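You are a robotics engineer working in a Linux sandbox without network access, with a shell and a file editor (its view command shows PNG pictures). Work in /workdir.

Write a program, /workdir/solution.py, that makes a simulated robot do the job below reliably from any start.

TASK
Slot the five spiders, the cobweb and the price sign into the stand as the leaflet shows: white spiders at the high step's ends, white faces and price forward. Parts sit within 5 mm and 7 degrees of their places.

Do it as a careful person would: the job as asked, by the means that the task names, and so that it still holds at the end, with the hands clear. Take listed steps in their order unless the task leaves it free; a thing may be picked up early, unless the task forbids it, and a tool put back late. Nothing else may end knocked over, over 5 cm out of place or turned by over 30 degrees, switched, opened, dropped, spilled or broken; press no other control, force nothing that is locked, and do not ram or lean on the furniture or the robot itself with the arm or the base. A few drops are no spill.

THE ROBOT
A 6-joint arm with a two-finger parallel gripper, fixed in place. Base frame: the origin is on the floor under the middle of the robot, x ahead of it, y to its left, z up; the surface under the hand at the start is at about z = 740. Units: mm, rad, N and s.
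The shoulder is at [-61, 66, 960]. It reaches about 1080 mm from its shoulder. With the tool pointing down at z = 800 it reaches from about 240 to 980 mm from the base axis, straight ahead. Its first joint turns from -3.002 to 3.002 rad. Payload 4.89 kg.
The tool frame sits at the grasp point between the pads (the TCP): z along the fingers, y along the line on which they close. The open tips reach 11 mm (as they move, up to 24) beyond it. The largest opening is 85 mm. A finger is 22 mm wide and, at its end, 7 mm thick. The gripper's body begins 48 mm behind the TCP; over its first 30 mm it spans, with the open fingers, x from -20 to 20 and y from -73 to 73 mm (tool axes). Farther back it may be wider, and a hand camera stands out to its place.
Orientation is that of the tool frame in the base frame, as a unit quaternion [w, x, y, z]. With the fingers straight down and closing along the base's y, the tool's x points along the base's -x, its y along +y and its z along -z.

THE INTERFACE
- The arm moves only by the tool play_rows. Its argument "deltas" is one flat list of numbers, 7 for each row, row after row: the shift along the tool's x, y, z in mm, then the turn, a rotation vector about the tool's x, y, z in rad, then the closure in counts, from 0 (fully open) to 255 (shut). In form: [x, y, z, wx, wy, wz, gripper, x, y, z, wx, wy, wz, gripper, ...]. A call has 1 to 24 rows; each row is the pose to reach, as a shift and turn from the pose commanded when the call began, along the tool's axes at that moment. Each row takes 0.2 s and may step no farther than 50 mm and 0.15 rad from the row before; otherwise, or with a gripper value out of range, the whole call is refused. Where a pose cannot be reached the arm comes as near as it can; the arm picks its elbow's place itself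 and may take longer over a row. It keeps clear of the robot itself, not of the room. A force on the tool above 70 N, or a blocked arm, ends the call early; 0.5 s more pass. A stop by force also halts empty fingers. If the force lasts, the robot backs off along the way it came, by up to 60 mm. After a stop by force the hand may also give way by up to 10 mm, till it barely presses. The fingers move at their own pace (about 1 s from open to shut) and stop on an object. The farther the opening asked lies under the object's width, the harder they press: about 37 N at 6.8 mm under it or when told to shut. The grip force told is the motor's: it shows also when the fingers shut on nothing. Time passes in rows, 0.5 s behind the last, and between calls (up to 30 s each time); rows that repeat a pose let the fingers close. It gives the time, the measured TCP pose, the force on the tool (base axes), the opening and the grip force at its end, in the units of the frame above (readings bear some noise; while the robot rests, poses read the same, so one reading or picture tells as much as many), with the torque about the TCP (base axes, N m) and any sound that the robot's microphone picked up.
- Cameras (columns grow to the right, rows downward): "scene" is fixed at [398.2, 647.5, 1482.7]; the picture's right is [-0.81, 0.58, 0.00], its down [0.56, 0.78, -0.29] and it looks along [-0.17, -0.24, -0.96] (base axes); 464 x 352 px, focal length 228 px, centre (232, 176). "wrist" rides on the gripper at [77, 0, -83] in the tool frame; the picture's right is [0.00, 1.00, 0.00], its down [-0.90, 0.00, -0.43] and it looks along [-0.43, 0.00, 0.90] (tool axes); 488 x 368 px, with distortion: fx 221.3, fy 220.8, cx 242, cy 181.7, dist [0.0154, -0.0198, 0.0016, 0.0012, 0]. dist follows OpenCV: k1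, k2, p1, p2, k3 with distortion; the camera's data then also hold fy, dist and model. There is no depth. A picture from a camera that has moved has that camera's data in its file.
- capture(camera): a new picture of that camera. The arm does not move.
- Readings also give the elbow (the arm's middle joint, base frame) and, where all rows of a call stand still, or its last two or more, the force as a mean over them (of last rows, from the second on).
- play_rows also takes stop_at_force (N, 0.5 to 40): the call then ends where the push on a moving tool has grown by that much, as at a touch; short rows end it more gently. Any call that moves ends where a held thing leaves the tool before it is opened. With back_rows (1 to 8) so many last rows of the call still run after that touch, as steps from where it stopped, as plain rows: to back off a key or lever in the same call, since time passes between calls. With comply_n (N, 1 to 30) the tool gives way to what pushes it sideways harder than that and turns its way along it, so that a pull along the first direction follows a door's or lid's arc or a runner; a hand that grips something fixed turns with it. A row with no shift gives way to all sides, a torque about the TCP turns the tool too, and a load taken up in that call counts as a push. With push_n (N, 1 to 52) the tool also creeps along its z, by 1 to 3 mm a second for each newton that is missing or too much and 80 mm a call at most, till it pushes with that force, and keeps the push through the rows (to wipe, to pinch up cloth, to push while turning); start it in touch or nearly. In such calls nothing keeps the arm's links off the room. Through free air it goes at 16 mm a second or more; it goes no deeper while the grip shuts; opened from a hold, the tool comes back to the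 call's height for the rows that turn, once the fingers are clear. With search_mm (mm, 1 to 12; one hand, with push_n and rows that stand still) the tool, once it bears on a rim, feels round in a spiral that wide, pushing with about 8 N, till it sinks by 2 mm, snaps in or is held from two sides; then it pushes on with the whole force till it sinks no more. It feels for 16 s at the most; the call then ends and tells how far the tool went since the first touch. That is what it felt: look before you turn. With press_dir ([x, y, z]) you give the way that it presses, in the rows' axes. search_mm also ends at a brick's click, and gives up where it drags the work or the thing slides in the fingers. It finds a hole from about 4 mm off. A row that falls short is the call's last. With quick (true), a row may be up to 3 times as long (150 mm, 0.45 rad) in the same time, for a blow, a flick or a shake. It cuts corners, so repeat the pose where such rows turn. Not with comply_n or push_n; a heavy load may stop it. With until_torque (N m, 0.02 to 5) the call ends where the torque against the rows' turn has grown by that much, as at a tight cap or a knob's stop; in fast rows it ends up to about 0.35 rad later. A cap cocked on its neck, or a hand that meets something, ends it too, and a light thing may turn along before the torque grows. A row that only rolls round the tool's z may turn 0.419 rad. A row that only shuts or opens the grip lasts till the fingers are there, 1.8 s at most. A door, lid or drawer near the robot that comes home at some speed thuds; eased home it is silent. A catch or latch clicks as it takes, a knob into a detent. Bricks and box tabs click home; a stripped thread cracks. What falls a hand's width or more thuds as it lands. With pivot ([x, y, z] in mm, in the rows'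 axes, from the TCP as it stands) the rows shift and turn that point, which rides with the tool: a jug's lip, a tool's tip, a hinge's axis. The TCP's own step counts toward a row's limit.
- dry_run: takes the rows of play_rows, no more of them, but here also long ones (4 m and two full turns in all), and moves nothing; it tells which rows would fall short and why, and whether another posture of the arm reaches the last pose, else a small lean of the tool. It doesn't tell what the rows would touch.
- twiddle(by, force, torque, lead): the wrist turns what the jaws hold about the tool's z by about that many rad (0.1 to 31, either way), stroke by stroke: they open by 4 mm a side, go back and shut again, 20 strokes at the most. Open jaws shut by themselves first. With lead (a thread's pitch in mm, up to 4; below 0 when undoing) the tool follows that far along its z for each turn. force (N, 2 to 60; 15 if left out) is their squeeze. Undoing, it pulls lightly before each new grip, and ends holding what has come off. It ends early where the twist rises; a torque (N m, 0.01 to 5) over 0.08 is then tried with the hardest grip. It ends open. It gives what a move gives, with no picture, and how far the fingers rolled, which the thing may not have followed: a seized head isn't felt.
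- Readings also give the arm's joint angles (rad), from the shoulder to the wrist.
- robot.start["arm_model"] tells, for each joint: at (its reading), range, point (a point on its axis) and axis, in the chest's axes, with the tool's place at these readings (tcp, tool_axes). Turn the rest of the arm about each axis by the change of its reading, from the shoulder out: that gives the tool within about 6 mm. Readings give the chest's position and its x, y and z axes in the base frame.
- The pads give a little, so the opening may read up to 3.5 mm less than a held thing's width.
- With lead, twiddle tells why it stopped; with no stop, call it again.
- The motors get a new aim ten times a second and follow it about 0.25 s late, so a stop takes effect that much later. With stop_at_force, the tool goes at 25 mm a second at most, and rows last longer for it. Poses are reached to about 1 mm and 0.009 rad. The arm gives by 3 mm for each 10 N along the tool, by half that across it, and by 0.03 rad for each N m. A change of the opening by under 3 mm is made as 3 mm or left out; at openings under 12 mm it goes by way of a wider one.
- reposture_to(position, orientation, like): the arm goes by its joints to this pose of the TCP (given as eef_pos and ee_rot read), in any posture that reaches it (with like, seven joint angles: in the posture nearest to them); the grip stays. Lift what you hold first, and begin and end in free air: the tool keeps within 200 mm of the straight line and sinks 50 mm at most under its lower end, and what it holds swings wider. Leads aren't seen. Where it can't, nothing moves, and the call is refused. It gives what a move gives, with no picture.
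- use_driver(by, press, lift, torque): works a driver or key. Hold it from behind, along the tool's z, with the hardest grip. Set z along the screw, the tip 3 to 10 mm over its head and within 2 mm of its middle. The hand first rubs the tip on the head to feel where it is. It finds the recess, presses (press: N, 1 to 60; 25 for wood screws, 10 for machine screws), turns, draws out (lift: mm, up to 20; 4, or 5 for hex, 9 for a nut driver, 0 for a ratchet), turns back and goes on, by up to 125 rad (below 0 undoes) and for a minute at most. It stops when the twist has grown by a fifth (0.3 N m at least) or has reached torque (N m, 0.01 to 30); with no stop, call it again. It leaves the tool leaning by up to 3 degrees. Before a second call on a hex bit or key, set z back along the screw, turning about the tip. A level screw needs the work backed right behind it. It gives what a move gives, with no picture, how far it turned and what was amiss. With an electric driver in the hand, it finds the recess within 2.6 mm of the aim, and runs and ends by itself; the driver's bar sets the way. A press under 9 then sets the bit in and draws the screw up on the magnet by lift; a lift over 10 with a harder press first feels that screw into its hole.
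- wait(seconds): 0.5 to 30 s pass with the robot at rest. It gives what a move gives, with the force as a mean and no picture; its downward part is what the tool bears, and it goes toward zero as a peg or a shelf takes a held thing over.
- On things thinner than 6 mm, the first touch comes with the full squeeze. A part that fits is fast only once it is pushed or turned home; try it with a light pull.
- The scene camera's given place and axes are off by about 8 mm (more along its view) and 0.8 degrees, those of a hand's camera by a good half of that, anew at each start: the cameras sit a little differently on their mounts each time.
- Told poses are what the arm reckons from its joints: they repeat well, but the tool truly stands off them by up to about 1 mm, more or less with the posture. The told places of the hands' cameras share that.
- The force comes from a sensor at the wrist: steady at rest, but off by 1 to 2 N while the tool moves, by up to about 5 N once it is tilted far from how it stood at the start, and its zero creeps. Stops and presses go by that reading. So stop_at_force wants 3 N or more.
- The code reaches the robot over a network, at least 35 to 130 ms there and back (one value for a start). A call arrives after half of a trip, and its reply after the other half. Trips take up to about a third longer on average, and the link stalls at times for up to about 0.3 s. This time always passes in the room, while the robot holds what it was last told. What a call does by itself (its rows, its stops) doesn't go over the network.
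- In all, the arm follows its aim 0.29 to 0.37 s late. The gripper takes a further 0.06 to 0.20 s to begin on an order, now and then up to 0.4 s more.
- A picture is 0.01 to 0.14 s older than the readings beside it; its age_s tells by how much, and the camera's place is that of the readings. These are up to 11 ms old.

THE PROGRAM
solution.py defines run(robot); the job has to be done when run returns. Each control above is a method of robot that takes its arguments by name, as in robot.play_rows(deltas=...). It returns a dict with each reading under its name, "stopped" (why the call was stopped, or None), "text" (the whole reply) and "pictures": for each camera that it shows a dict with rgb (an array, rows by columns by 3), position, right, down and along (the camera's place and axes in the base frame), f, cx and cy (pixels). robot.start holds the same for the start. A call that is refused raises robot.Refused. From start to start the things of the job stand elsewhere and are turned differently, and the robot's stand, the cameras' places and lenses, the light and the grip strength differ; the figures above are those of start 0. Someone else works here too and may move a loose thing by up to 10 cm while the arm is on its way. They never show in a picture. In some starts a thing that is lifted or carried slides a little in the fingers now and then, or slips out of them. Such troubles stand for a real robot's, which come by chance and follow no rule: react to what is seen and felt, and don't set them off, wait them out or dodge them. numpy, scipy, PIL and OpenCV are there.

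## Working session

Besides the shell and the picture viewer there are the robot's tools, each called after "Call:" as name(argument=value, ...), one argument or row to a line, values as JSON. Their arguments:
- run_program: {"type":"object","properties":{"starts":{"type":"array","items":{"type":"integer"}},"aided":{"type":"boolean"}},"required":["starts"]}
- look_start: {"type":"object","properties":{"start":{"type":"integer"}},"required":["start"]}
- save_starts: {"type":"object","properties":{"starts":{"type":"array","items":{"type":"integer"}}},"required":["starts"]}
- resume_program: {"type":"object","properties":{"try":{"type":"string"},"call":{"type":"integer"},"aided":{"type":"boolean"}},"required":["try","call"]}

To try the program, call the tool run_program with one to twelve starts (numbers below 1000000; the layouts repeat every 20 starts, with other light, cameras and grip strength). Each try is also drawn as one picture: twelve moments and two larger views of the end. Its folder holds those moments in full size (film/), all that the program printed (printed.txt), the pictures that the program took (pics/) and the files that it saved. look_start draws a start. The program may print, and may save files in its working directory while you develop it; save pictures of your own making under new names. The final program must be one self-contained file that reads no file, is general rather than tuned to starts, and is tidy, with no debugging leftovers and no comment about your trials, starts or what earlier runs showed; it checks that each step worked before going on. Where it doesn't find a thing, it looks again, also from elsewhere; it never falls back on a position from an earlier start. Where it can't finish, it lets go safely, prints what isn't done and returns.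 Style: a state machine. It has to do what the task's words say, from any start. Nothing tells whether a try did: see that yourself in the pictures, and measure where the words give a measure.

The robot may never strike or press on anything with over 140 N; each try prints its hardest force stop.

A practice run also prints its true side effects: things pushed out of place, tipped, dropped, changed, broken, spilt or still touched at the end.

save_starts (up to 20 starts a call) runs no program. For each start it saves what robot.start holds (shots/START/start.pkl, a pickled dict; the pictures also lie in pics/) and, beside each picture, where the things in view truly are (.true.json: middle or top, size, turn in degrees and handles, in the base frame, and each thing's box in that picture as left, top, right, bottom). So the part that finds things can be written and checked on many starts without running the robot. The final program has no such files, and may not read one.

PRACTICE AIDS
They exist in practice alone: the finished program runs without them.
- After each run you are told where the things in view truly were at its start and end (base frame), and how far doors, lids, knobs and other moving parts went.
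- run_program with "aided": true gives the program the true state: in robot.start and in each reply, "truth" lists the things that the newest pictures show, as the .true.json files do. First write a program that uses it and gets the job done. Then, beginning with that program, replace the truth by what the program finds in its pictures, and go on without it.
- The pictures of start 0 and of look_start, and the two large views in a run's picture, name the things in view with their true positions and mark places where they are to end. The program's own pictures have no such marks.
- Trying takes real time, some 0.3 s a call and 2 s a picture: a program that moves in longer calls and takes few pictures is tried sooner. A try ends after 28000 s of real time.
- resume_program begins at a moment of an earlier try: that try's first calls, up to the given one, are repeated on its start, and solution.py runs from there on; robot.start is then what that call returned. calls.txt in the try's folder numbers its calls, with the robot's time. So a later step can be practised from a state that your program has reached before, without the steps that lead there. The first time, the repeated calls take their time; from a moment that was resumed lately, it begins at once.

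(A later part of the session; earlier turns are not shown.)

```bash
cd /workdir/dev && sed -n 1,480p f_job.py
```

```text
# ---------------------------------------------------------------- the job

# The leaflet's steps: which cut-out goes into which slot.
LEAFLET = (("cobweb", 0), ("brown spider", 1), ("white spider", 2), ("white spider", 3),
           ("brown spider", 4), ("brown spider", 5), ("price sign", 6))
CARRY_TIPS = {"cobweb": 98.0, "brown spider": 24.0, "white spider": 24.0, "price sign": 15.0}
ALIKE_BEHIND = ("cobweb", "brown spider")      # these look the same from both sides
LOW_REST = -59.0        # far enough forward on the low step for the hand to clear the high row
CLUTTER = 115.0         # whatever crosses the table keeps this high above it
PATIENCE = 3            # setbacks with one cut-out, before giving up
SLIDE = 60.0            # how far a cut-out can slide down and still be in the fingers


def grip_at(x, z, side, tilt=0.0):
    """The tool in a cut-out's frame, its tips at x, z. The camera is on side +1 or -1 of x."""
    return shift(x, 0, z) @ attitude(np.pi * (side > 0), -tilt) @ shift(z=-TIPS)


def ways_in(kind, slot):
    """The ways to take a cut-out to a slot: carrying grip, places to set it down, last grip.

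    It is carried deep in the fingers. Where the hand would then meet what is already in the
    stand, it is stood on a step and taken anew: from the side in front of the cobweb, higher up
    in the low row.
    """
    x, y, z = SLOTS[slot]
    for side in (1, -1):
        carry = grip_at(0, CARRY_TIPS[kind], side)
        beside, low = (x, y - 12, z), (x, LOW_REST, STEPS[0][2])
        if slot == 1:
            for first, (out, up, tilt) in product(((-side * 95, y - 12, z), low), ((35, 30, 60), (45, 32, 45))):
                yield carry, [first, beside], grip_at(-side * out, up, side, rad(tilt))
        elif z < STEPS[1][2]:
            yield carry, [low], grip_at(-27 * np.sign(x), 47 if kind == "price sign" else 56, side)
        else:
            yield carry, [beside], carry


def pinches(shape):
    """The ways to take a lying cut-out by its edges, with the lower corner of each finger.

    The tool is tilted from the cut-out's top toward its foot. The camera is on the foot's side,
    or below zero on the top's.
    """
    width, z = shape.waist
    tilts = (90, -90, 120, -120, 55, -60) if shape is COBWEB else (45, 37, 53, 30, 60, -60, -135, -120, 120, 68, -68)
    return [shift(0, 1.5, z) @ attitude(np.sign(tilt) * np.pi / 2, rad(tilt))
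            @ shift(11 * np.sign(tilt) * (1 if abs(tilt) < 90 else -1), 0, -tips_at(width)) for tilt in tilts]


class Part:
    def __init__(self, kind, pose, score=1.0):
        self.kind, self.pose, self.score = kind, pose, score
        self.shape = SHAPES[kind]


class Job:
    """A state machine: each state is a method that gives the next state."""

    def __init__(self, robot):
        self.robot, self.arm = robot, Arm(robot)
        self.mount, self.stand, self.table = np.eye(4), None, TABLE
        self.loose = []         # cut-outs seen standing on the table
        self.placed = {}        # slot number: kind
        self.part = self.slot = None
        self.grip = self.carry_grip = self.next_grip = self.last_grip = None
        self.no_load = None     # what the wrist felt just before it took hold
        self.rests = []         # where the held cut-out is set down on its way to the slot
        self.stage = 0          # which of these is next
        self.rails = []         # where cut-outs stood and none stands now
        self.fallen = None      # the pose of one that fell, with the face that shows as its front
        self.face_shows = True  # whether that is its true front
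        self.missed = []        # the pinches that did not catch it
        self.visits, self.setbacks = {}, 0

    def run(self):
        state = self.find_stand
        state = _T.get('state') or state  #D
        while state:
            try:
                snap(self, state)  #D
                state = state()
            except Dropped as trouble:
                print(f"{state.__name__}: {trouble}")
                trace('DROP', self.part.kind, state.__name__, self.arm.reading['clock'], 'moved', (self.arm.pose @ inv(self.grip) - self.part.pose)[:3, 3])  #D
                state = self.search
            except Trouble as trouble:
                print(f"{state.__name__}: {trouble}")
                trace('TROUBLE', state.__name__, trouble)  #D
                self.setbacks += 1
                state = self.back_off if self.setbacks <= PATIENCE else self.give_up
        for kind, slot in self.todo():
            print(f"Not done: no {kind} is in slot {slot + 1}.")

    def todo(self):
        return [(kind, slot) for kind, slot in LEAFLET if slot not in self.placed]

    def limit(self, what, most):
        key = what, self.slot
        self.visits[key] = self.visits.get(key, 0) + 1
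        if self.visits[key] > most:
            raise Trouble(f"too many tries to {what}")

    # ------------------------------------------------------------ getting about

    def look(self):
        view = View(self.arm.picture(), self.mount)
        keep(self, view)  #D
        return view

    def seat_of(self, slot):
        return self.stand @ shift(*SLOTS[slot] - Z * SLOT_DEPTH)

    def obstacles(self):
        """Points on the stand and on the cut-outs, and points on the leaflet's side of the stand."""
        known, beyond = [np.zeros((1, 3))], np.zeros((1, 3))
        known += [apply(part.pose, part.shape.rim(15)) for part in self.loose]
        if self.stand is not None:
            known += [apply(self.stand, step_points(0, 25))]
            known += [apply(self.seat_of(slot), SHAPES[kind].rim(15)) for slot, kind in self.placed.items()]
            outward = upright(*self.stand[:3, 3], polar(self.stand[:3, 3])[1])
            depth = max(260, 160 + apply(inv(outward) @ self.stand, step_points(0, 2))[:, 0].max())
            sheet = [[depth - 0.4 * abs(y) - 0.36 * (270 - z), y, z]
                     for y in range(-240, 241, 30) for z in range(120, 271, 30)]
            roof = list(product(depth + np.arange(0, 301, 50), range(-350, 351, 50), [270]))
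            beyond = apply(outward, sheet + roof)
        return np.vstack(known), beyond

    def boxes(self):
        """Boxes round the hand and what it holds, with room for that to slide."""
        hand = HAND if self.fallen is None else WIDE_HAND
        if not self.arm.holding:
            return hand
        rim = apply(inv(self.grip), np.vstack([self.part.shape.rim(15), [[0, 0, -SLIDE * 0.7]]]))
        return np.vstack([hand, np.r_[(rim.max(0) + rim.min(0)) / 2, np.ptp(rim, axis=0) / 2]])

    def route(self, goal):
        """A way up, over and down to goal that is clear and in reach; None if there is none."""
        if not ARM_FOLDED - 15 < np.hypot(*stretch(goal)) < ARM_LENGTH + 8:
            return None
        known, beyond = self.obstacles()
        if self.fallen is not None and not self.arm.holding:
            known = np.vstack([known, apply(self.fallen, self.part.shape.rim(15))])
        boxes, start = self.boxes(), self.arm.pose
        step = 12 if self.arm.holding else 40

        def cleared(pose):
            pose = shift(z=max(0, TABLE + CLUTTER - lowest(pose, boxes))) @ pose
            while clearance(pose, boxes, known) < 20:
                pose = shift(z=10) @ pose
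            return pose

        first, last = cleared(start), cleared(goal)

        def over(lift, bow, hump, step):
            high, far = shift(z=lift) @ first, shift(z=lift) @ last
            path = line(first, high, step) + line(high, far, max(step, 20), bow, hump) + line(far, last, step)
            return [within_reach(pose) for pose in path]

        swings = []
        for lift, bow, hump in product((0, 50, 110), (0, 70, -70, -150), (0, 40, 90)):
            swing = over(lift, bow, hump, 40)
            if all(clearance(pose, boxes, known) > 15 for pose in swing[::-1]):
                nearness = sum(max(0, 30 - clearance(pose, boxes, beyond)) for pose in swing)
                swings.append((1.5 * lift + abs(bow) + hump + 3 * nearness, lift, bow, hump))
        for _, *swing in sorted(swings)[:8]:
            path = line(start, first, step) + over(*swing, step) + line(last, goal, step)
            path = [within_reach(pose) for pose in path[:-1]] + [goal]
            if self.arm.can_follow(path):
                return path
        return None

    def travel(self, *goals):
        """Goes to the first of these poses that can be reached. Tells whether there was one."""
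        for goal in goals:
            path = self.route(goal)
            if path:
                self.arm.follow(path)
                return True
        trace('  no route', [g[:3, 3] for g in goals])  #D
        return False

    def view_of(self, target, yaw, back, height):
        """Looks at a point from so far back and above. None if the arm cannot get there."""
        eyes = [apply(upright(*target, yaw), [-back * share, 0, height - lower])
                for share, lower in ((1, 0), (0.6, 30), (1.4, 30), (0.2, 60))]
        tools, beyond = [looking(eye, target, yaw) for eye in eyes], self.obstacles()[1]
        return self.look() if self.travel(*(tool for tool in tools if clearance(tool, HAND, beyond) > 12)) else None

    # ------------------------------------------------------------ states: finding things

    def find_stand(self):
        self.limit("find the stand", 3)
        scene = View(self.robot.capture(camera="scene")["pictures"]["scene"])
        here = polar(self.arm.pose[:3, 3])[1]
        places = [apply(upright(*SHOULDER[:2], TABLE, here + aside), X * 600) for aside in (0, -0.6, 0.6, -1.2, 1.2)]
        hint = spot_stand(scene)
        if hint is not None:
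            places.insert(0, hint)
        for place in places:
            view = self.view_of(place, polar(place)[1], 90, 400)
            stand = view and guess_stand(view, self.table)
            if stand is not None:
                self.stand = stand
                return self.carry if self.arm.holding else self.calibrate_camera
        raise Trouble("the stand was not found")

    def calibrate_camera(self):
        ahead, views = polar(self.stand[:3, 3])[1] - 0.25, []
        end = 130 * np.sign(self.stand[:3, 0] @ turn(Z * ahead)[:3, 1])
        for yaw, back, aside, along in ((-2.4, 0, 0, -end), (-0.8, 100, 0, end), (0, 40, 60, 0),
                                        (0.8, 20, -60, -end), (2.4, 100, 0, end)):
            target = apply(self.stand, [along, 0, 70])
            eyes = [apply(upright(*target, ahead + yaw), [-back - more, aside, 220]) for more in (0, 50, -50, 100)]
            if self.travel(*(looking(eye, target, ahead + yaw) for eye in eyes)):
                views.append(self.look())
        result = views and calibrate(views, self.stand)
        if not result:
            return self.find_stand
        self.mount, self.stand = result
        self.table = self.stand[2, 3]
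        return self.survey

    def lacking(self):
        """The kinds of which fewer have been seen than are still to be placed."""
        wanted, seen = [kind for kind, _ in self.todo()], [part.kind for part in self.loose]
        return [kind for kind in SHAPES if seen.count(kind) < wanted.count(kind)]

    def note_parts(self, view, middle):
        """Adds the cut-outs seen round middle. Of two in one place the likelier stays."""
        middle = np.r_[middle[:2], self.table + RAIL_FLOOR]
        kinds = sorted({kind for kind, _ in self.todo()})
        seen = [Part(kind, pose, score) for score, kind, pose in find_parts(view, middle, 190, kinds)]
        parts, self.loose = self.loose + seen, []
        for part in sorted(parts, key=lambda part: -part.score - 0.2 * (part.kind == "white spider")):
            x, y, _ = np.abs(apply(inv(self.stand), part.pose[:3, 3]))
            apart = all(np.linalg.norm((part.pose - other.pose)[:2, 3]) > 35 for other in self.loose)
            if apart and (x > HALF_LENGTH + 20 or y > 90):
                self.loose.append(part)
        trace('  parts', [(p.kind[:3], p.pose[:2, 3].round(), round(np.degrees(yaw_of(p.pose))), round(p.score, 2)) for p in self.loose])  #D

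    def survey(self):
        self.limit("find the cut-outs", 3)
        self.arm.jaws = OPEN
        bearing = polar(self.stand[:3, 3])[1]
        outward = upright(*self.stand[:3, 3], bearing)
        for out, aside in ((-60, -320), (80, 320), (60, -320), (-20, 320), (-100, -200), (100, 450),
                           (-100, -450), (0, 200), (-200, 300), (-200, -300), (200, -300), (200, 300)):
            if not self.lacking():
                break
            place = apply(outward, [out, aside, 0])
            view = self.view_of(apply(outward, [out + 40, aside, 0]), bearing - 0.15, 200, 380)
            if view:
                self.note_parts(view, place)
        return self.choose

    def choose(self):
        """Picks the leaflet's next step, a cut-out for it and a way to hold that."""
        if not self.todo():
            return self.finish
        kind, self.slot = self.todo()[0]
        parts = [part for part in self.loose if part.kind == kind]
        if not parts:
            return self.survey
        seat = self.seat_of(self.slot)
        around = np.vstack([self.obstacles()[1]] + [apply(part.pose, part.shape.rim(15)) for part in self.loose])

        def cost(option):
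            part, (carry, rests, last) = option
            tools = self.stand @ shift(*rests[0]) @ last, seat @ last
            rolls = [wrist_roll(pose) for pose in (part.pose @ carry, seat @ carry, *tools)]
            cramped = max(0, *(330 - polar(apply(tool, -Z * WRIST_BACK))[0] for tool in tools))
            crowded = max(0, *(40 - clearance(tool, HAND, around) for tool in tools))
            camera_out = abs(apply(shift(*SLOTS[self.slot]) @ last, CAMERA[:3, 3])[0]) > 170
            return (np.linalg.norm((part.pose - seat)[:2, 3]) / 300 + abs(rolls[1] - rolls[0]) / 3
                    + 10 * max(0, np.abs(rolls).max() - 2.7) + cramped / 30 + crowded / 10 + camera_out
                    + (rests[-1][2] - rests[0][2]) / 25 - 2 * part.score)

        for part, (carry, rests, last) in sorted(product(parts, ways_in(kind, self.slot)), key=cost):
            if all(self.route(pose) for pose in (part.pose @ carry, self.stand @ shift(*rests[0]) @ last, seat @ last)):
                self.part, self.rests = part, rests
                self.grip, self.carry_grip, self.last_grip = carry, carry, last
                trace('  chose', kind, part.pose[:2, 3], np.array(rests[0]), apply(last, Z * TIPS), np.degrees(angles_of(last)), 'roll', np.array([wrist_roll(p) for p in (part.pose @ carry, seat @ carry, seat @ last)]))  #D
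                return self.sight
        raise Trouble(f"the arm cannot take a {kind} to its slot")

    # ------------------------------------------------------------ states: fetching

    def sight(self):
        """Looks at the cut-out from close by, just before taking it."""
        self.limit("take the cut-out", 6)
        part = self.part
        self.arm.jaws = AJAR
        height = max(125 - CARRY_TIPS[part.kind], 82)
        if not self.travel(*(part.pose @ shift(0, -front, height) @ self.grip for front in (85, 110, 60))):
            raise Trouble(f"the {part.kind} is out of reach")
        view = self.look()
        pose, score = refit_part([view], part.kind, part.pose, (0, 1, 3, 5))
        trace('  sight', round(score, 2), six(inv(part.pose) @ pose), truth(self, part.kind, pose))  #D
        if score < SURE[part.kind] or not right_colour(view, part.kind, pose):
            self.loose = [other for other in self.loose if np.linalg.norm((other.pose - pose)[:2, 3]) > 200]
            return self.survey
        part.pose = upright(*pose[:3, 3], rail_yaw(view, pose) if part.shape is SIGN else yaw_of(pose))
        return self.grasp

    def take_hold(self, pose):
        """Shuts the fingers on the cut-out standing at pose, and notes how it then lies in them."""
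        self.arm.set_jaws(SHUT)
        grip = inv(pose) @ self.arm.pose
        yaw, tilt, _ = angles_of(grip)
        x, _, z = apply(grip, Z * TIPS)
        self.grip = shift(x, 0, z) @ attitude(np.pi * round(yaw / np.pi), tilt) @ shift(z=-TIPS)
        trace('  hold', self.arm.reading['finger_gap'], self.arm.reading['gripper_force'], six(inv(self.grip) @ grip), self.arm.force @ pose[:3, :3])  #D
        return self.arm.holding

    def close_on(self, pose, goal):
        """Slides the fingers over the cut-out at pose and takes hold. Tells whether that worked."""
        blocked = self.arm.move(goal, 4, stop_at=5)
        self.no_load, self.stage = self.arm.load(), 0
        return not blocked and self.take_hold(pose)

    def grasp(self):
        arm, goal = self.arm, self.part.pose @ self.grip
        above = shift(z=arm.pose[2, 3] - goal[2, 3]) @ goal
        arm.move(above)
        if not self.close_on(self.part.pose, goal):
            trace('  GRASP FAILED', six(inv(goal) @ arm.pose), arm.force)  #D
            arm.set_jaws(AJAR)
            arm.move(above, 10)
            return self.choose
        self.loose.remove(self.part)
        self.rails.append(self.part.pose)
        return self.draw_out

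    def draw_out(self):
        """Lifts the cut-out from its rails. If it binds and the board comes along, turns to free it."""
        self.limit("free the cut-out from its rails", 10)
        arm, low = self.arm, self.arm.pose
        arm.rise(12, 4)
        force, twist = arm.load() - self.no_load
        trace('  pull', round(force, 1), round(twist, 2))  #D
        if force > -2.4:
            return self.carry
        arm.move(low, 3, stop_at=8)
        arm.move(arm.pose @ turn(-Z * 0.014 * np.sign(twist)))
        return self.draw_out

    def carry(self):
        """Takes the cut-out to above the stand and makes sure where the slot is."""
        self.limit("find the slot", 8)
        x, y, _ = self.rests[self.stage]
        y = min(y, SLOTS[self.slot, 1] - 35)
        heights = (154, 134) if self.slot == 0 else (185, 150)
        if not self.travel(*(self.stand @ shift(x, y, up) @ self.grip for up in heights)):
            raise Trouble("the stand is out of reach")
        view = self.look()
        stand = fit_stand(view, self.stand, self.slot)
        trace('  stand', stand is not None and six(inv(self.stand) @ stand), [k for k, _ in match_slots(view, self.stand, 4)])  #D
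        if stand is None:
            return self.find_stand
        self.stand = stand
        self.arm.move(self.rest() @ shift(z=SLIDE + 5) @ self.grip, 12)
        return self.feel

    # ------------------------------------------------------------ states: slotting in

    def rest(self):
        return self.stand @ shift(*self.rests[self.stage])

    def foot(self, place):
        """Where the held cut-out's foot is reckoned to be, seen from a place."""
        return (inv(place) @ self.arm.pose @ inv(self.grip))[:3, 3]

    def hop(self, stage):
        """Takes the cut-out from where it is on the stand to just above another of its rests."""
        self.stage = stage
        above = self.rest() @ shift(z=6) @ self.grip
        higher = max(0, above[2, 3] - self.arm.pose[2, 3])
        self.arm.rise(higher, 8)
        self.arm.move(shift(z=self.arm.pose[2, 3] - above[2, 3]) @ above, 12)

    def touch_down(self, rest):
        """Lowers the foot onto a place. Gives how much sooner it touched than reckoned."""
        near = rest @ shift(z=min(4, self.foot(rest)[2])) @ self.grip
        path = line(self.arm.pose, near, 2.5) + line(near, rest @ shift(z=-8) @ self.grip, 1.0)
        if not self.arm.follow(path, stop_at=3):
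            raise Trouble("nothing was felt where the cut-out was to stand")
        early = self.foot(rest)[2]
        self.grip = shift(z=early) @ self.grip
        return early

    def feel(self, settled=False):
        """Stands the cut-out beside its slot, and finds out how it lies in the fingers."""
        self.limit("set the cut-out down", 16)
        early = self.touch_down(self.rest())
        along = measure_held(self.look(), self.part.shape, self.arm.pose @ inv(self.grip))
        trace('  feel early', early.round(2), 'band', along and round(along, 2), 'tips', apply(self.grip, Z * TIPS), truth(self, self.part.kind, self.arm.pose @ inv(self.grip)))  #D
        along = along or 0.0
        self.grip = shift(-along) @ self.grip
        slid = abs(early) > 1.5 or (abs(along) > 1.5 and not settled)
        astray = self.last_grip is not self.carry_grip and np.linalg.norm((self.grip - self.last_grip)[:3, 3]) > 3.5
        if slid or astray:
            upright_room = self.slot != 1 or self.stage == 0
            self.next_grip = shift(z=14) @ self.carry_grip if slid and upright_room else self.last_grip
            return self.regrip
        if self.stage == len(self.rests) - 1:
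            return self.insert
        self.hop(self.stage + 1)
        return self.feel

    def regrip(self):
        """Lets the cut-out stand straight between loose fingers, and takes it anew."""
        arm, rest = self.arm, self.rest()
        x, y, _ = self.foot(rest)
        standing = rest @ shift(x, y)
        tips, goal = arm.pose @ shift(z=TIPS), standing @ self.next_grip @ shift(z=TIPS)
        higher = shift(z=np.clip(max(goal[2, 3], rest[2, 3] + 40) - tips[2, 3], 0, 16)) @ tips   # frees the palm
        arm.set_jaws(LOOSE)
        arm.follow([pose @ shift(z=-TIPS) for pose in line(tips, higher, 6) + line(higher, goal, 6)])
        if not self.take_hold(standing):
            raise Dropped("it slipped out of the fingers")
        arm.rise(3)
        return self.feel_again

    def feel_again(self):
        return self.feel(settled=True)

    def probe(self, mouth, depth, hinge=np.inf):
        """Feels for a slot with light touches, each where the earlier ones make it likeliest.

        Pushes the cut-out home there, and tells whether it went in. One that can swing about a
        hinge at some height is swung across the slot, not shifted.
        """
        arm = self.arm
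        x, y = np.meshgrid(*[np.arange(-6, 6.1, 0.2)] * 2, indexing="ij")
        spread = (x / 1.3) ** 2 + (y / (1 + 80 / hinge)) ** 2
        belief = np.exp(-spread / 0.8) + 0.02 * np.exp(-spread / 8)
        for _ in range(8):
            best = uniform_filter(belief, 8).argmax()
            aim = mouth @ shift(x.flat[best], y.flat[best]) @ turn(X * y.flat[best] / hinge)
            for _ in range(3):
                arm.move(aim @ shift(z=2.5) @ self.grip, 6)
                if np.abs(self.foot(aim)[:2]).max() < 0.45:
                    break
            free = arm.force
            arm.move(aim @ shift(z=-4) @ self.grip, 1.0, stop_at=3)
            trace('  peck', apply(inv(mouth), aim[:3, 3])[:2], self.foot(mouth), (arm.force - free) @ mouth[:3, :3])  #D
            if self.foot(mouth)[2] < -0.5:
                arm.move(aim @ shift(z=-depth - 2) @ self.grip, 1.0, stop_at=7)
                trace('  push', self.foot(mouth), (arm.force - free) @ mouth[:3, :3])  #D
            foot = self.foot(mouth)
            if foot[2] < -5.5:
                return True
            miss = np.maximum(np.abs(x - foot[0]), np.abs(y - foot[1]))
            if foot[2] < -0.5:      # caught on the chamfer, which pushes toward the middle
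                push = (arm.force - free) @ mouth[:3, :3]
                toward = ramp((x - foot[0]) * push[0] + (y - foot[1]) * push[1], -0.4, 0.4)
                belief *= 0.05 + ramp(miss, 2.2, 1.5) * ramp(miss, 0.2, 0.8) * toward
            else:
                belief *= 0.1 + ramp(miss, 0.7, 1.3)
            arm.rise(3 - foot[2])
            if foot[2] > 1:         # it has slid in the fingers
                break
        return False

    def insert(self):
        self.arm.rise(3)
        went_in = self.probe(self.stand @ shift(*SLOTS[self.slot]), SLOT_DEPTH)
        return self.release if went_in else self.return_to_rest

    def return_to_rest(self):
        self.limit("slot the cut-out in", 3)
        self.hop(0)
        self.touch_down(self.rest())
        self.next_grip = shift(z=14) @ self.carry_grip
        return self.regrip

    def release(self):
        self.arm.set_jaws(AJAR if self.last_grip is self.carry_grip else FREE)
        self.placed[self.slot] = self.part.kind
```

```bash
cd /workdir/dev && sed -n 480,760p f_job.py; cat dbg.py e_drop.py; cat /tmp/inj.py
```

```text
        self.placed[self.slot] = self.part.kind
        trace('  released F', self.arm.force @ self.stand[:3, :3])  #D
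        self.arm.rise(self.part.shape.height + 15 - apply(self.grip, Z * TIPS)[2], 8)
        return self.check

    def views_of_seat(self):
        """Pictures of the slot's cut-out from the front, one from each place that can be reached."""
        seat, height = self.seat_of(self.slot), self.part.shape.height
        tips = max(height + 30, 185 - SLOTS[self.slot, 2])
        near, *far = [[seat @ shift(y=-front) @ grip_at(0, tips + higher, side) for side in (1, -1)]
                      for front, higher in ((70, 0), (110, -25), (130, 20))]
        near.sort(key=lambda pose: abs(wrist_roll(pose) - wrist_roll(self.arm.pose)))
        for places in (near, *far):
            if self.travel(*places):
                yield self.look()
        for aside in (0, -0.6, 0.6):
            yield self.view_of(apply(seat, Z * height / 2), yaw_of(seat) + np.pi / 2 + aside, 130, 260)

    def is_seated(self, pose):
        off = inv(self.seat_of(self.slot)) @ pose
        return all(np.abs(off[:3, 3]) < (4, 5, 7.5)) and off.diagonal().min() > np.cos(rad(6))

    def check(self):
        """Looks whether the cut-out has stayed in its slot, if need be from several places."""
        seat, kind = self.seat_of(self.slot), self.part.kind
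        self.arm.jaws = AJAR
        for view in filter(None, self.views_of_seat()):
            pose, score = refit_part([view], kind, seat, (0, 2, 3, 4))
            trace('  seated', self.slot, round(score, 2), six(inv(seat) @ pose), right_colour(view, kind, pose), truth(self, kind, seat))  #D
            if score > SURE[kind] and self.is_seated(pose):
                self.setbacks = 0
                return self.choose
        del self.placed[self.slot]
        self.fallen = seat
        return self.size_up

    def finish(self):
        self.arm.rise(40)
        print("All seven cut-outs are in their slots.")
        trace('END', [(k, truth(self, kind, self.seat_of(k), True)) for k, kind in self.placed.items()])  #D

    # ------------------------------------------------------------ states: setbacks

    def views_round(self, place, height):
        """Pictures of a place from three sides."""
        bearing, views = polar(place)[1], []
        for yaw in (-0.2, -2.2, 1.9):
            views.append(self.view_of(place, bearing + yaw, 0.35 * height, height))
        return [view for view in views if view]

    def search(self):
        """Looks for a cut-out that was let go of: back in its rails, or round where it fell."""
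        self.limit("find what was dropped", 8)
        kind, home = self.part.kind, self.part.pose[:3, 3]
        last = self.arm.pose @ shift(z=TIPS) if self.fallen is None else self.fallen @ shift(z=self.part.shape.hub)
        lost = upright(*last[:2, 3], self.table, polar(last[:3, 3])[1])
        self.arm.jaws = OPEN
        view = self.fallen is None and self.view_of(home, yaw_of(self.part.pose) + np.pi / 2, 140, 330)
        if view:
            self.note_parts(view, home)
            if kind not in self.lacking():
                return self.choose
        standing = [part.pose for part in self.loose] + [self.seat_of(slot) for slot in self.placed]
        for aside in ((0, 0, 0), (-120, 0, 0), (0, 200, 0), (0, -200, 0), (150, 0, 0)):
            views = self.views_round(apply(lost, aside), 330)
            score, pose = find_fallen(views, kind, apply(lost, aside), 160, standing)
            trace('  FELL', round(score, 2), pose is not None and (apply(pose, Z * self.part.shape.height / 2), np.degrees(np.arccos([-pose[2, 1], pose[2, 2]]))), [(t['centre'], t['yaw'], t['tilt']) for t in _T['truth'] or [] if _KIND.get(t['name']) == self.part.kind and t['tilt'] not in range(86, 95)], 'from', home)  #D
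            if score > FOUND - 0.1:
                self.fallen = pose
                return self.size_up
        raise Trouble(f"the dropped {kind} was not found")

    def room_for(self, tool, hand=WIDE_HAND):
        """How much room the hand and the arm have, coming straight down to a pose."""
        known, beyond = self.obstacles()
        return min(lowest(tool, hand[hand[:, 2] < -15]) - self.table - 6, clearance(tool, hand, beyond) + 10,
                   *(clearance(shift(z=height) @ tool, hand, known) for height in (0, 20, 50, 90)), leeway(tool))

    def holders(self, grip):
        """Where a pinched cut-out can be stood, best first: the mouth, and whether of its own slot."""
        options = []
        for turned in (False, True) if self.part.shape is not COBWEB and grip[2, 2] < -0.45 else ():
            about = turn(Z * np.pi * turned)
            if turned != self.face_shows or self.part.kind in ALIKE_BEHIND:
                options.append((self.stand @ shift(*SLOTS[self.slot]) @ about, True))
            options += [(rail @ shift(z=RAIL_DEPTH) @ about, False) for rail in self.rails
                        if all(np.linalg.norm((rail - part.pose)[:3, 3]) > 30 for part in self.loose)]
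        rooms = [self.room_for(mouth @ shift(z=-SLOT_DEPTH) @ grip) for mouth, _ in options]
        order = np.argsort([-min(room, 20) - 10 * own for room, (_, own) in zip(rooms, options)], kind="stable")
        trace('  holders', [(round(r), o[1]) for r, o in zip(rooms, options)])  #D
        return (options[i] for i in order if rooms[i] > 4
                and all(self.route(options[i][0] @ shift(0, y, z) @ grip) for y, z in ((0, -SLOT_DEPTH), (-30, 60))))

    def lays(self, grip):
        """Where a pinched cut-out can be laid so as to take it better, best first.

        The cobweb is leant on the high step, with its top jutting out. The others lie flat.
        """
        (front, back, height), shape = STEPS[1], self.part.shape
        if shape is COBWEB:
            leant = turn(X * rad(-54)) @ shift(0, -1.5, -height / np.cos(rad(54)))
            places = [upright(0, edge, height, yaw) @ leant for edge, yaw in ((front, 0), (back, np.pi))]
            hand, takes = SLIM_HAND, [grip_at(0, 150, side) for side in (1, -1)]
        else:
            flat = turn(X * rad(-90)) @ shift(0, -1.5, -shape.hub)
            places = [upright(0, y, 0, yaw) @ flat for y, yaw in product((-155, 155), rad(range(0, 360, 60)))]
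            hand, takes = WIDE_HAND, [take for take in pinches(shape) if next(self.holders(take), None)]
        rails = np.array(self.rails + [part.pose for part in self.loose])[:, :3, 3]
        options = []
        for x, place in product((0, -100, 100), places):
            pose = self.stand @ shift(x) @ place
            aside = np.linalg.norm(rails[:, None] - apply(pose, shape.rim(15)), axis=2).min() - 70
            room = min(self.room_for(pose @ grip), aside, polar(apply(pose, Z * shape.hub))[0] - 300)
            options += [(min(room, self.room_for(pose @ take @ shift(z=-30), hand)), pose, take) for take in takes]
        trace('  lays', sorted(round(o[0]) for o in options)[-4:])  #D
        return (pose for room, pose, take in sorted(options, key=lambda option: -option[0])
                if room > 4 and self.route(pose @ grip) and self.route(pose @ take))

    def size_up(self):
        """Looks at a fallen cut-out from close by."""
        self.limit("pick the cut-out up", 8)
        kind, half = self.part.kind, self.part.shape.height / 2
        self.arm.jaws, up = OPEN, -self.fallen[:3, 1]
        views = self.views_round(apply(self.fallen, Z * half) + 70 * (up - up[2] * Z), 240)
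        pose, score = refit_part(views, kind, self.fallen, range(6), half) if views else (self.fallen, 0)
        trace('  close', round(score, 2), six(inv(self.fallen) @ pose), 'tilt', np.degrees(np.arccos([-pose[2, 1], pose[2, 2]])), 'middle', apply(pose, Z * half))  #D
        if score < FOUND:
            return self.search
        facing = max(views, key=lambda view: -apply(inv(pose), view.pose[:3, 3])[1])
        self.fallen, self.face_shows = pose, right_colour(facing, kind, pose)
        if any(self.is_seated(front) for front in self.fronts()):
            self.placed[self.slot], self.fallen = kind, None
            return self.choose
        return self.take_by_faces

    def fronts(self):
        """The poses of the fallen cut-out that have a face in front that may be in front."""
        return [self.fallen @ turn(Z * np.pi * back) for back in (False, True)
                if back != self.face_shows or self.part.kind in ALIKE_BEHIND]

    def take_by_faces(self):
        """Takes a cut-out that stands or leans as it would from its rails, if its top is free."""
        arm, shape = self.arm, self.part.shape
        arm.jaws = jaws_for(10)
        grips = [(shape.alike[sector] @ shift(z=shape.crown - depth - CARRY_TIPS[self.part.kind]) @ self.carry_grip, depth)
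                 for sector, depth in product((0, 1, -1) if shape is COBWEB else [0], (42, 33, 25, 19, 15, 11))]
        for (grip, depth), pose in product(grips + [(self.last_grip, 40)], self.fronts()):
            goal = pose @ grip
            near = goal @ shift(z=-depth - 20)
            if (min(self.room_for(tool, SLIM_HAND) for tool in (goal, near)) > 2 and self.route(goal)
                    and self.route(self.seat_of(self.slot) @ grip) and self.travel(near)):
                break
        else:
            return self.pinch
        trace('  by faces', depth, np.degrees(angles_of(grip)))  #D
        if not self.close_on(pose, goal):
            trace('  TOP FAILED', six(inv(goal) @ arm.pose), arm.force)  #D
            arm.jaws = jaws_for(10)
            arm.move(near, 3)
            return self.pinch if self.visits["pick the cut-out up", self.slot] % 3 == 0 else self.size_up
        self.fallen = None
        return self.draw_out

    def pinch(self):
        """Takes a fallen cut-out by its edges: if it can be, so that it can be stood up at once."""
        arm, pose, width = self.arm, self.fallen, self.part.shape.waist[0]
        arm.jaws = jaws_for(width + 7)
        if min(np.linalg.norm((pose - self.seat_of(slot))[:3, 3]) for slot in range(len(SLOTS))) < 12:
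            raise Trouble(f"the {self.part.kind} is stuck askew in the stand")
        grips = pinches(self.part.shape)
        rooms = [self.room_for(pose @ grip) for grip in grips]
        trace('  rooms', np.round(rooms))  #D
        ways = [(self.missed.count(number), second, -min(room, 8), number)
                for (number, room), second in product(enumerate(rooms), (False, True)) if room > 1]
        for _, second, _, number in sorted(ways):
            grip = grips[number]
            if (self.route(pose @ grip) and next((self.lays if second else self.holders)(grip), None) is not None
                    and self.travel(pose @ shift(y=-22) @ grip)):
                break
        else:
            raise Trouble(f"the hand cannot get at the fallen {self.part.kind}")
        short = tips_at(width) - tips_at(width + 7)
        arm.move(pose @ shift(y=-8) @ grip @ shift(z=short), 3, stop_at=5)
        touched = arm.move(pose @ shift(y=0.8) @ grip @ shift(z=short), 0.7, stop_at=3)
        trace('  down', touched, six(inv(pose) @ arm.pose @ shift(z=-short) @ inv(grip)), np.degrees(angles_of(grip)), arm.force)  #D
        arm.move(arm.pose @ shift(z=-short))
        arm.set_jaws(SHUT)
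        self.grip = inv(pose) @ arm.pose
        trace('  pinched', arm.reading['finger_gap'], arm.reading['gripper_force'], arm.force)  #D
        self.look()  #D
        if abs(arm.reading["finger_gap"] - width + 1) > 6:
            self.missed.append(number)
            self.let_go()
            arm.move(within_reach(shift(z=50) @ arm.pose), 6)
            return self.search
        arm.move(pose @ shift(y=-12) @ self.grip, 3)
        self.missed = []
        return self.lay_down if second else self.stand_up

    def let_go(self):
        self.arm.set_jaws(jaws_for(min(self.arm.reading["finger_gap"] + 7, 85)))

    def lay_down(self):
        """Lays a pinched cut-out where it can be taken in a better way."""
        arm, pose = self.arm, next(self.lays(self.grip), None)
        if pose is None or not self.travel(shift(z=25) @ pose @ self.grip):
            raise Trouble(f"there is nowhere to lay the {self.part.kind}")
        self.look()  #D
        arm.move(shift(z=-3) @ pose @ self.grip, 1.5, stop_at=3)
        trace('  propped', six(inv(pose) @ arm.pose @ inv(self.grip)), arm.force, truth(self, self.part.kind, shift(z=25) @ pose))  #D
        self.let_go()
        self.fallen = pose
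        arm.move(arm.pose @ shift(z=-60), 6)
        return self.search

    def stand_up(self):
        """Turns a pinched cut-out upright and stands it in its slot, or else in empty rails."""
        self.limit("stand the cut-out up", 6)
        arm, part, hinge = self.arm, self.part, self.part.shape.waist[1]
        mouth, own = next(self.holders(self.grip), (None, None))
        if mouth is None or not self.travel(mouth @ shift(0, -12, 30) @ self.grip):
            raise Trouble(f"there is nowhere to stand the {part.kind}")
        view = self.look()
        pose, score = refit_part([view], part.kind, arm.pose @ inv(self.grip), (0, 2, 4), hinge)
        trace('  in hand', own, round(score, 2), six(self.grip @ inv(arm.pose) @ pose), truth(self, part.kind, pose), arm.reading['finger_gap'])  #D
        if score > SURE[part.kind] - 0.1:
            self.grip = inv(pose) @ arm.pose
        believed, self.face_shows = self.face_shows, right_colour(view, part.kind, pose)
        if believed != self.face_shows and part.kind not in ALIKE_BEHIND:
            return self.stand_up
        beside = mouth @ shift(0, -12, 0 if own else -RAIL_HEIGHT)
        arm.move(beside @ shift(z=8) @ self.grip, 6)
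        early = self.touch_down(beside)
        trace('  touched', early)  #D
        arm.rise(3 + mouth[2, 3] - beside[2, 3], 4)
        if not self.probe(mouth, SLOT_DEPTH if own else RAIL_DEPTH, hinge):
            arm.rise(15, 6)
            return self.stand_up
        self.let_go()
        arm.move(shift(*mouth[:3, :3] @ [0, -15, 6]) @ arm.pose, 4)
        if own:
            self.placed[self.slot] = part.kind
        else:
            part.pose = mouth @ shift(z=-RAIL_DEPTH) @ turn(Z * np.pi * (not self.face_shows))
            self.loose.append(part)
        self.fallen = None
        arm.move(shift(*mouth[:3, :3] @ [0, -15, 60]) @ arm.pose, 12)
        return self.check if own else self.choose

    def back_off(self):
        """Lifts the hand clear and takes the step up again."""
        self.visits.clear()
        if self.arm.jaws == LOOSE:
            self.arm.set_jaws(SHUT)
        self.arm.move(within_reach(shift(z=25) @ self.arm.pose), 6)
        if self.fallen is not None:
            return self.lay_down if self.arm.holding else self.search
        if self.arm.holding:
            return self.carry
        self.loose = []
        return self.find_stand if self.slot is None else self.survey

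    def give_up(self):
        """Sets down what is held: where it was taken from, or else where it is."""
        arm = self.arm
        if not arm.holding:
            return None
        home = self.part.pose if self.fallen is None else self.fallen
        with suppress(Trouble):
            self.travel(shift(z=SLIDE) @ home @ self.grip)
        with suppress(Trouble):
            arm.move(shift(z=self.table - arm.pose[2, 3]) @ arm.pose, 2.5, stop_at=4)
        with suppress(Trouble):
            self.let_go()
            arm.rise(100, 8)


def run(robot):
    Job(robot).run()


import pickle
_log = []
_n = [0]
def trace(*a):
    if not _log: _log.append(open('log.txt', 'w'))
    np.set_printoptions(suppress=True, precision=2, linewidth=200, legacy='1.25')
    _log[0].write(' '.join(str(x) for x in a) + '\n'); _log[0].flush()
def six(r): return np.r_[r[:3, 3], np.degrees(Rotation.from_matrix(r[:3, :3]).as_rotvec())]
_T = {}
def picture(self):
    self.follow([self.pose])
    r = self.robot.capture(camera="wrist"); _T['pic'] = r['pictures']['wrist']; _T['truth'] = r.get('truth')
    return _T['pic']
Arm.picture = picture
def keep(job, view):
    _n[0] += 1
    d = dict(pic=_T['pic'], truth=_T['truth'], mount=job.mount, stand=job.stand, tool=job.arm.pose, grip=job.grip, slot=job.slot, placed=dict(job.placed), kind=job.part and job.part.kind, part=job.part and job.part.pose, holding=job.arm.holding, loose=[(p.kind, p.pose) for p in job.loose])
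    pickle.dump(d, open('v%03d.pkl' % _n[0], 'wb')); trace('  [v%03d]' % _n[0])
_KIND = {'brown display spider': 'brown spider', 'white display spider': 'white spider', 'cobweb cutout': 'cobweb', 'price sign': 'price sign'}
def truth(job, kind, pose, fresh=False):
    c = [t for t in _T.get('truth') or [] if _KIND.get(t['name']) == kind]
    if not c: return ''
    mid = pose @ shift(z=SHAPES[kind].height / 2 + 0.5)
    t = min(c, key=lambda t: np.linalg.norm(t['centre'] - mid[:3, 3]))
    return 'T %s yaw %.1f tilt %s h %s' % (apply(inv(mid), t['centre']).round(1), np.degrees(wrap(rad(t['yaw']) - yaw_of(pose))), t['tilt'], t['foot_top_z'][1] - t['foot_top_z'][0])


import base64
def snap(job, state):
    d = {k: v for k, v in job.__dict__.items() if k not in ('robot', 'arm')}
    def plain(v):
        if isinstance(v, Part): return ('PART', id(v), dict((k, x) for k, x in v.__dict__.items() if k != 'shape'))
        if isinstance(v, list): return [plain(x) for x in v]
        return v
    d = {k: plain(v) for k, v in d.items()}
    pickle.dump((d, state.__name__, job.arm.jaws), open('s%03d.pkl' % _calls[0], 'wb'))
    trace('>', state.__name__, job.slot, 't', job.arm.reading['clock'], 'call', _calls[0])
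_calls = [0]
class _Counting:
    def __init__(self, robot): self.r = robot
    def __getattr__(self, name):
        v = getattr(self.r, name)
        if name in ('play_rows', 'dry_run', 'capture', 'wait', 'reposture_to'):
            def f(**k):
                _calls[0] += 1
                return v(**k)
            return f
        return v
_RESUME = None
def run(robot):
    job = Job(_Counting(robot))
    if _RESUME:
        _calls[0] = _RESUME[0]
        d, name, job.arm.jaws = pickle.loads(base64.b64decode(_RESUME[1]))
        made = {}
        def live(v):
            if isinstance(v, tuple) and len(v) == 3 and isinstance(v[0], str) and v[0] == 'PART':
                if v[1] not in made:
                    made[v[1]] = Part(v[2]['kind'], v[2]['pose']); made[v[1]].__dict__.update(v[2])
                return made[v[1]]
            if isinstance(v, list): return [live(x) for x in v]
            return v
        job.arm.shut = job.arm.jaws == SHUT
        job.__dict__.update({k: live(v) for k, v in d.items()})
        job.arm.reading = robot.wait(seconds=0.5) if 'eef_pos' not in robot.start else robot.start
        _T['state'] = getattr(job, name); job.run()
    else:
        job.run()

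_carry = Job.carry
_INJECT = dict(slots=(0, 1, 2, 3, 4, 5, 6), seed=0, far=0.35)
def carry(self):
    done = self.__dict__.setdefault('injected', [])
    if self.slot in _INJECT['slots'] and self.slot not in done:
        done.append(self.slot)
        rng = np.random.default_rng(int(self.part.pose[0, 3]) % 1000 * 10 + self.slot + 100000 * _INJECT['seed'])
        path = self.route(self.rest() @ shift(z=100) @ self.grip)
        up = sum(np.linalg.norm((p - path[0])[:2, 3]) < 1 for p in path)
        n = int(rng.uniform(up + 1, len(path) - 4)) if rng.random() < _INJECT['far'] else int(rng.uniform(4, up + 2))
        self.arm.follow(path[:n])
        self.arm.move(shift(*rng.normal(0, 2.5, 2)) @ self.arm.pose @ turn(rng.normal(0, 0.03, 3)))
        self.arm.set_jaws(200); self.arm.follow([self.arm.pose] * 3)
        raise Dropped('injected')
    return _carry(self)
Job.carry = carry
_back = Job.back_off
def back_off(self):
    if self.fallen is not None and not self.arm.holding:
        trace('SKIP'); self.__dict__.setdefault('skipped', []).append(self.slot); self.fallen = None; self.setbacks = 0
        return self.choose
    return _back(self)
Job.back_off = back_off
Job.todo = lambda self: [(k, s) for k, s in LEAFLET if s not in self.placed and s not in self.__dict__.get('skipped', []) and s <= _INJECT.get('last', 6)]
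_INJECT.update(seed=2, far=0.3)
```

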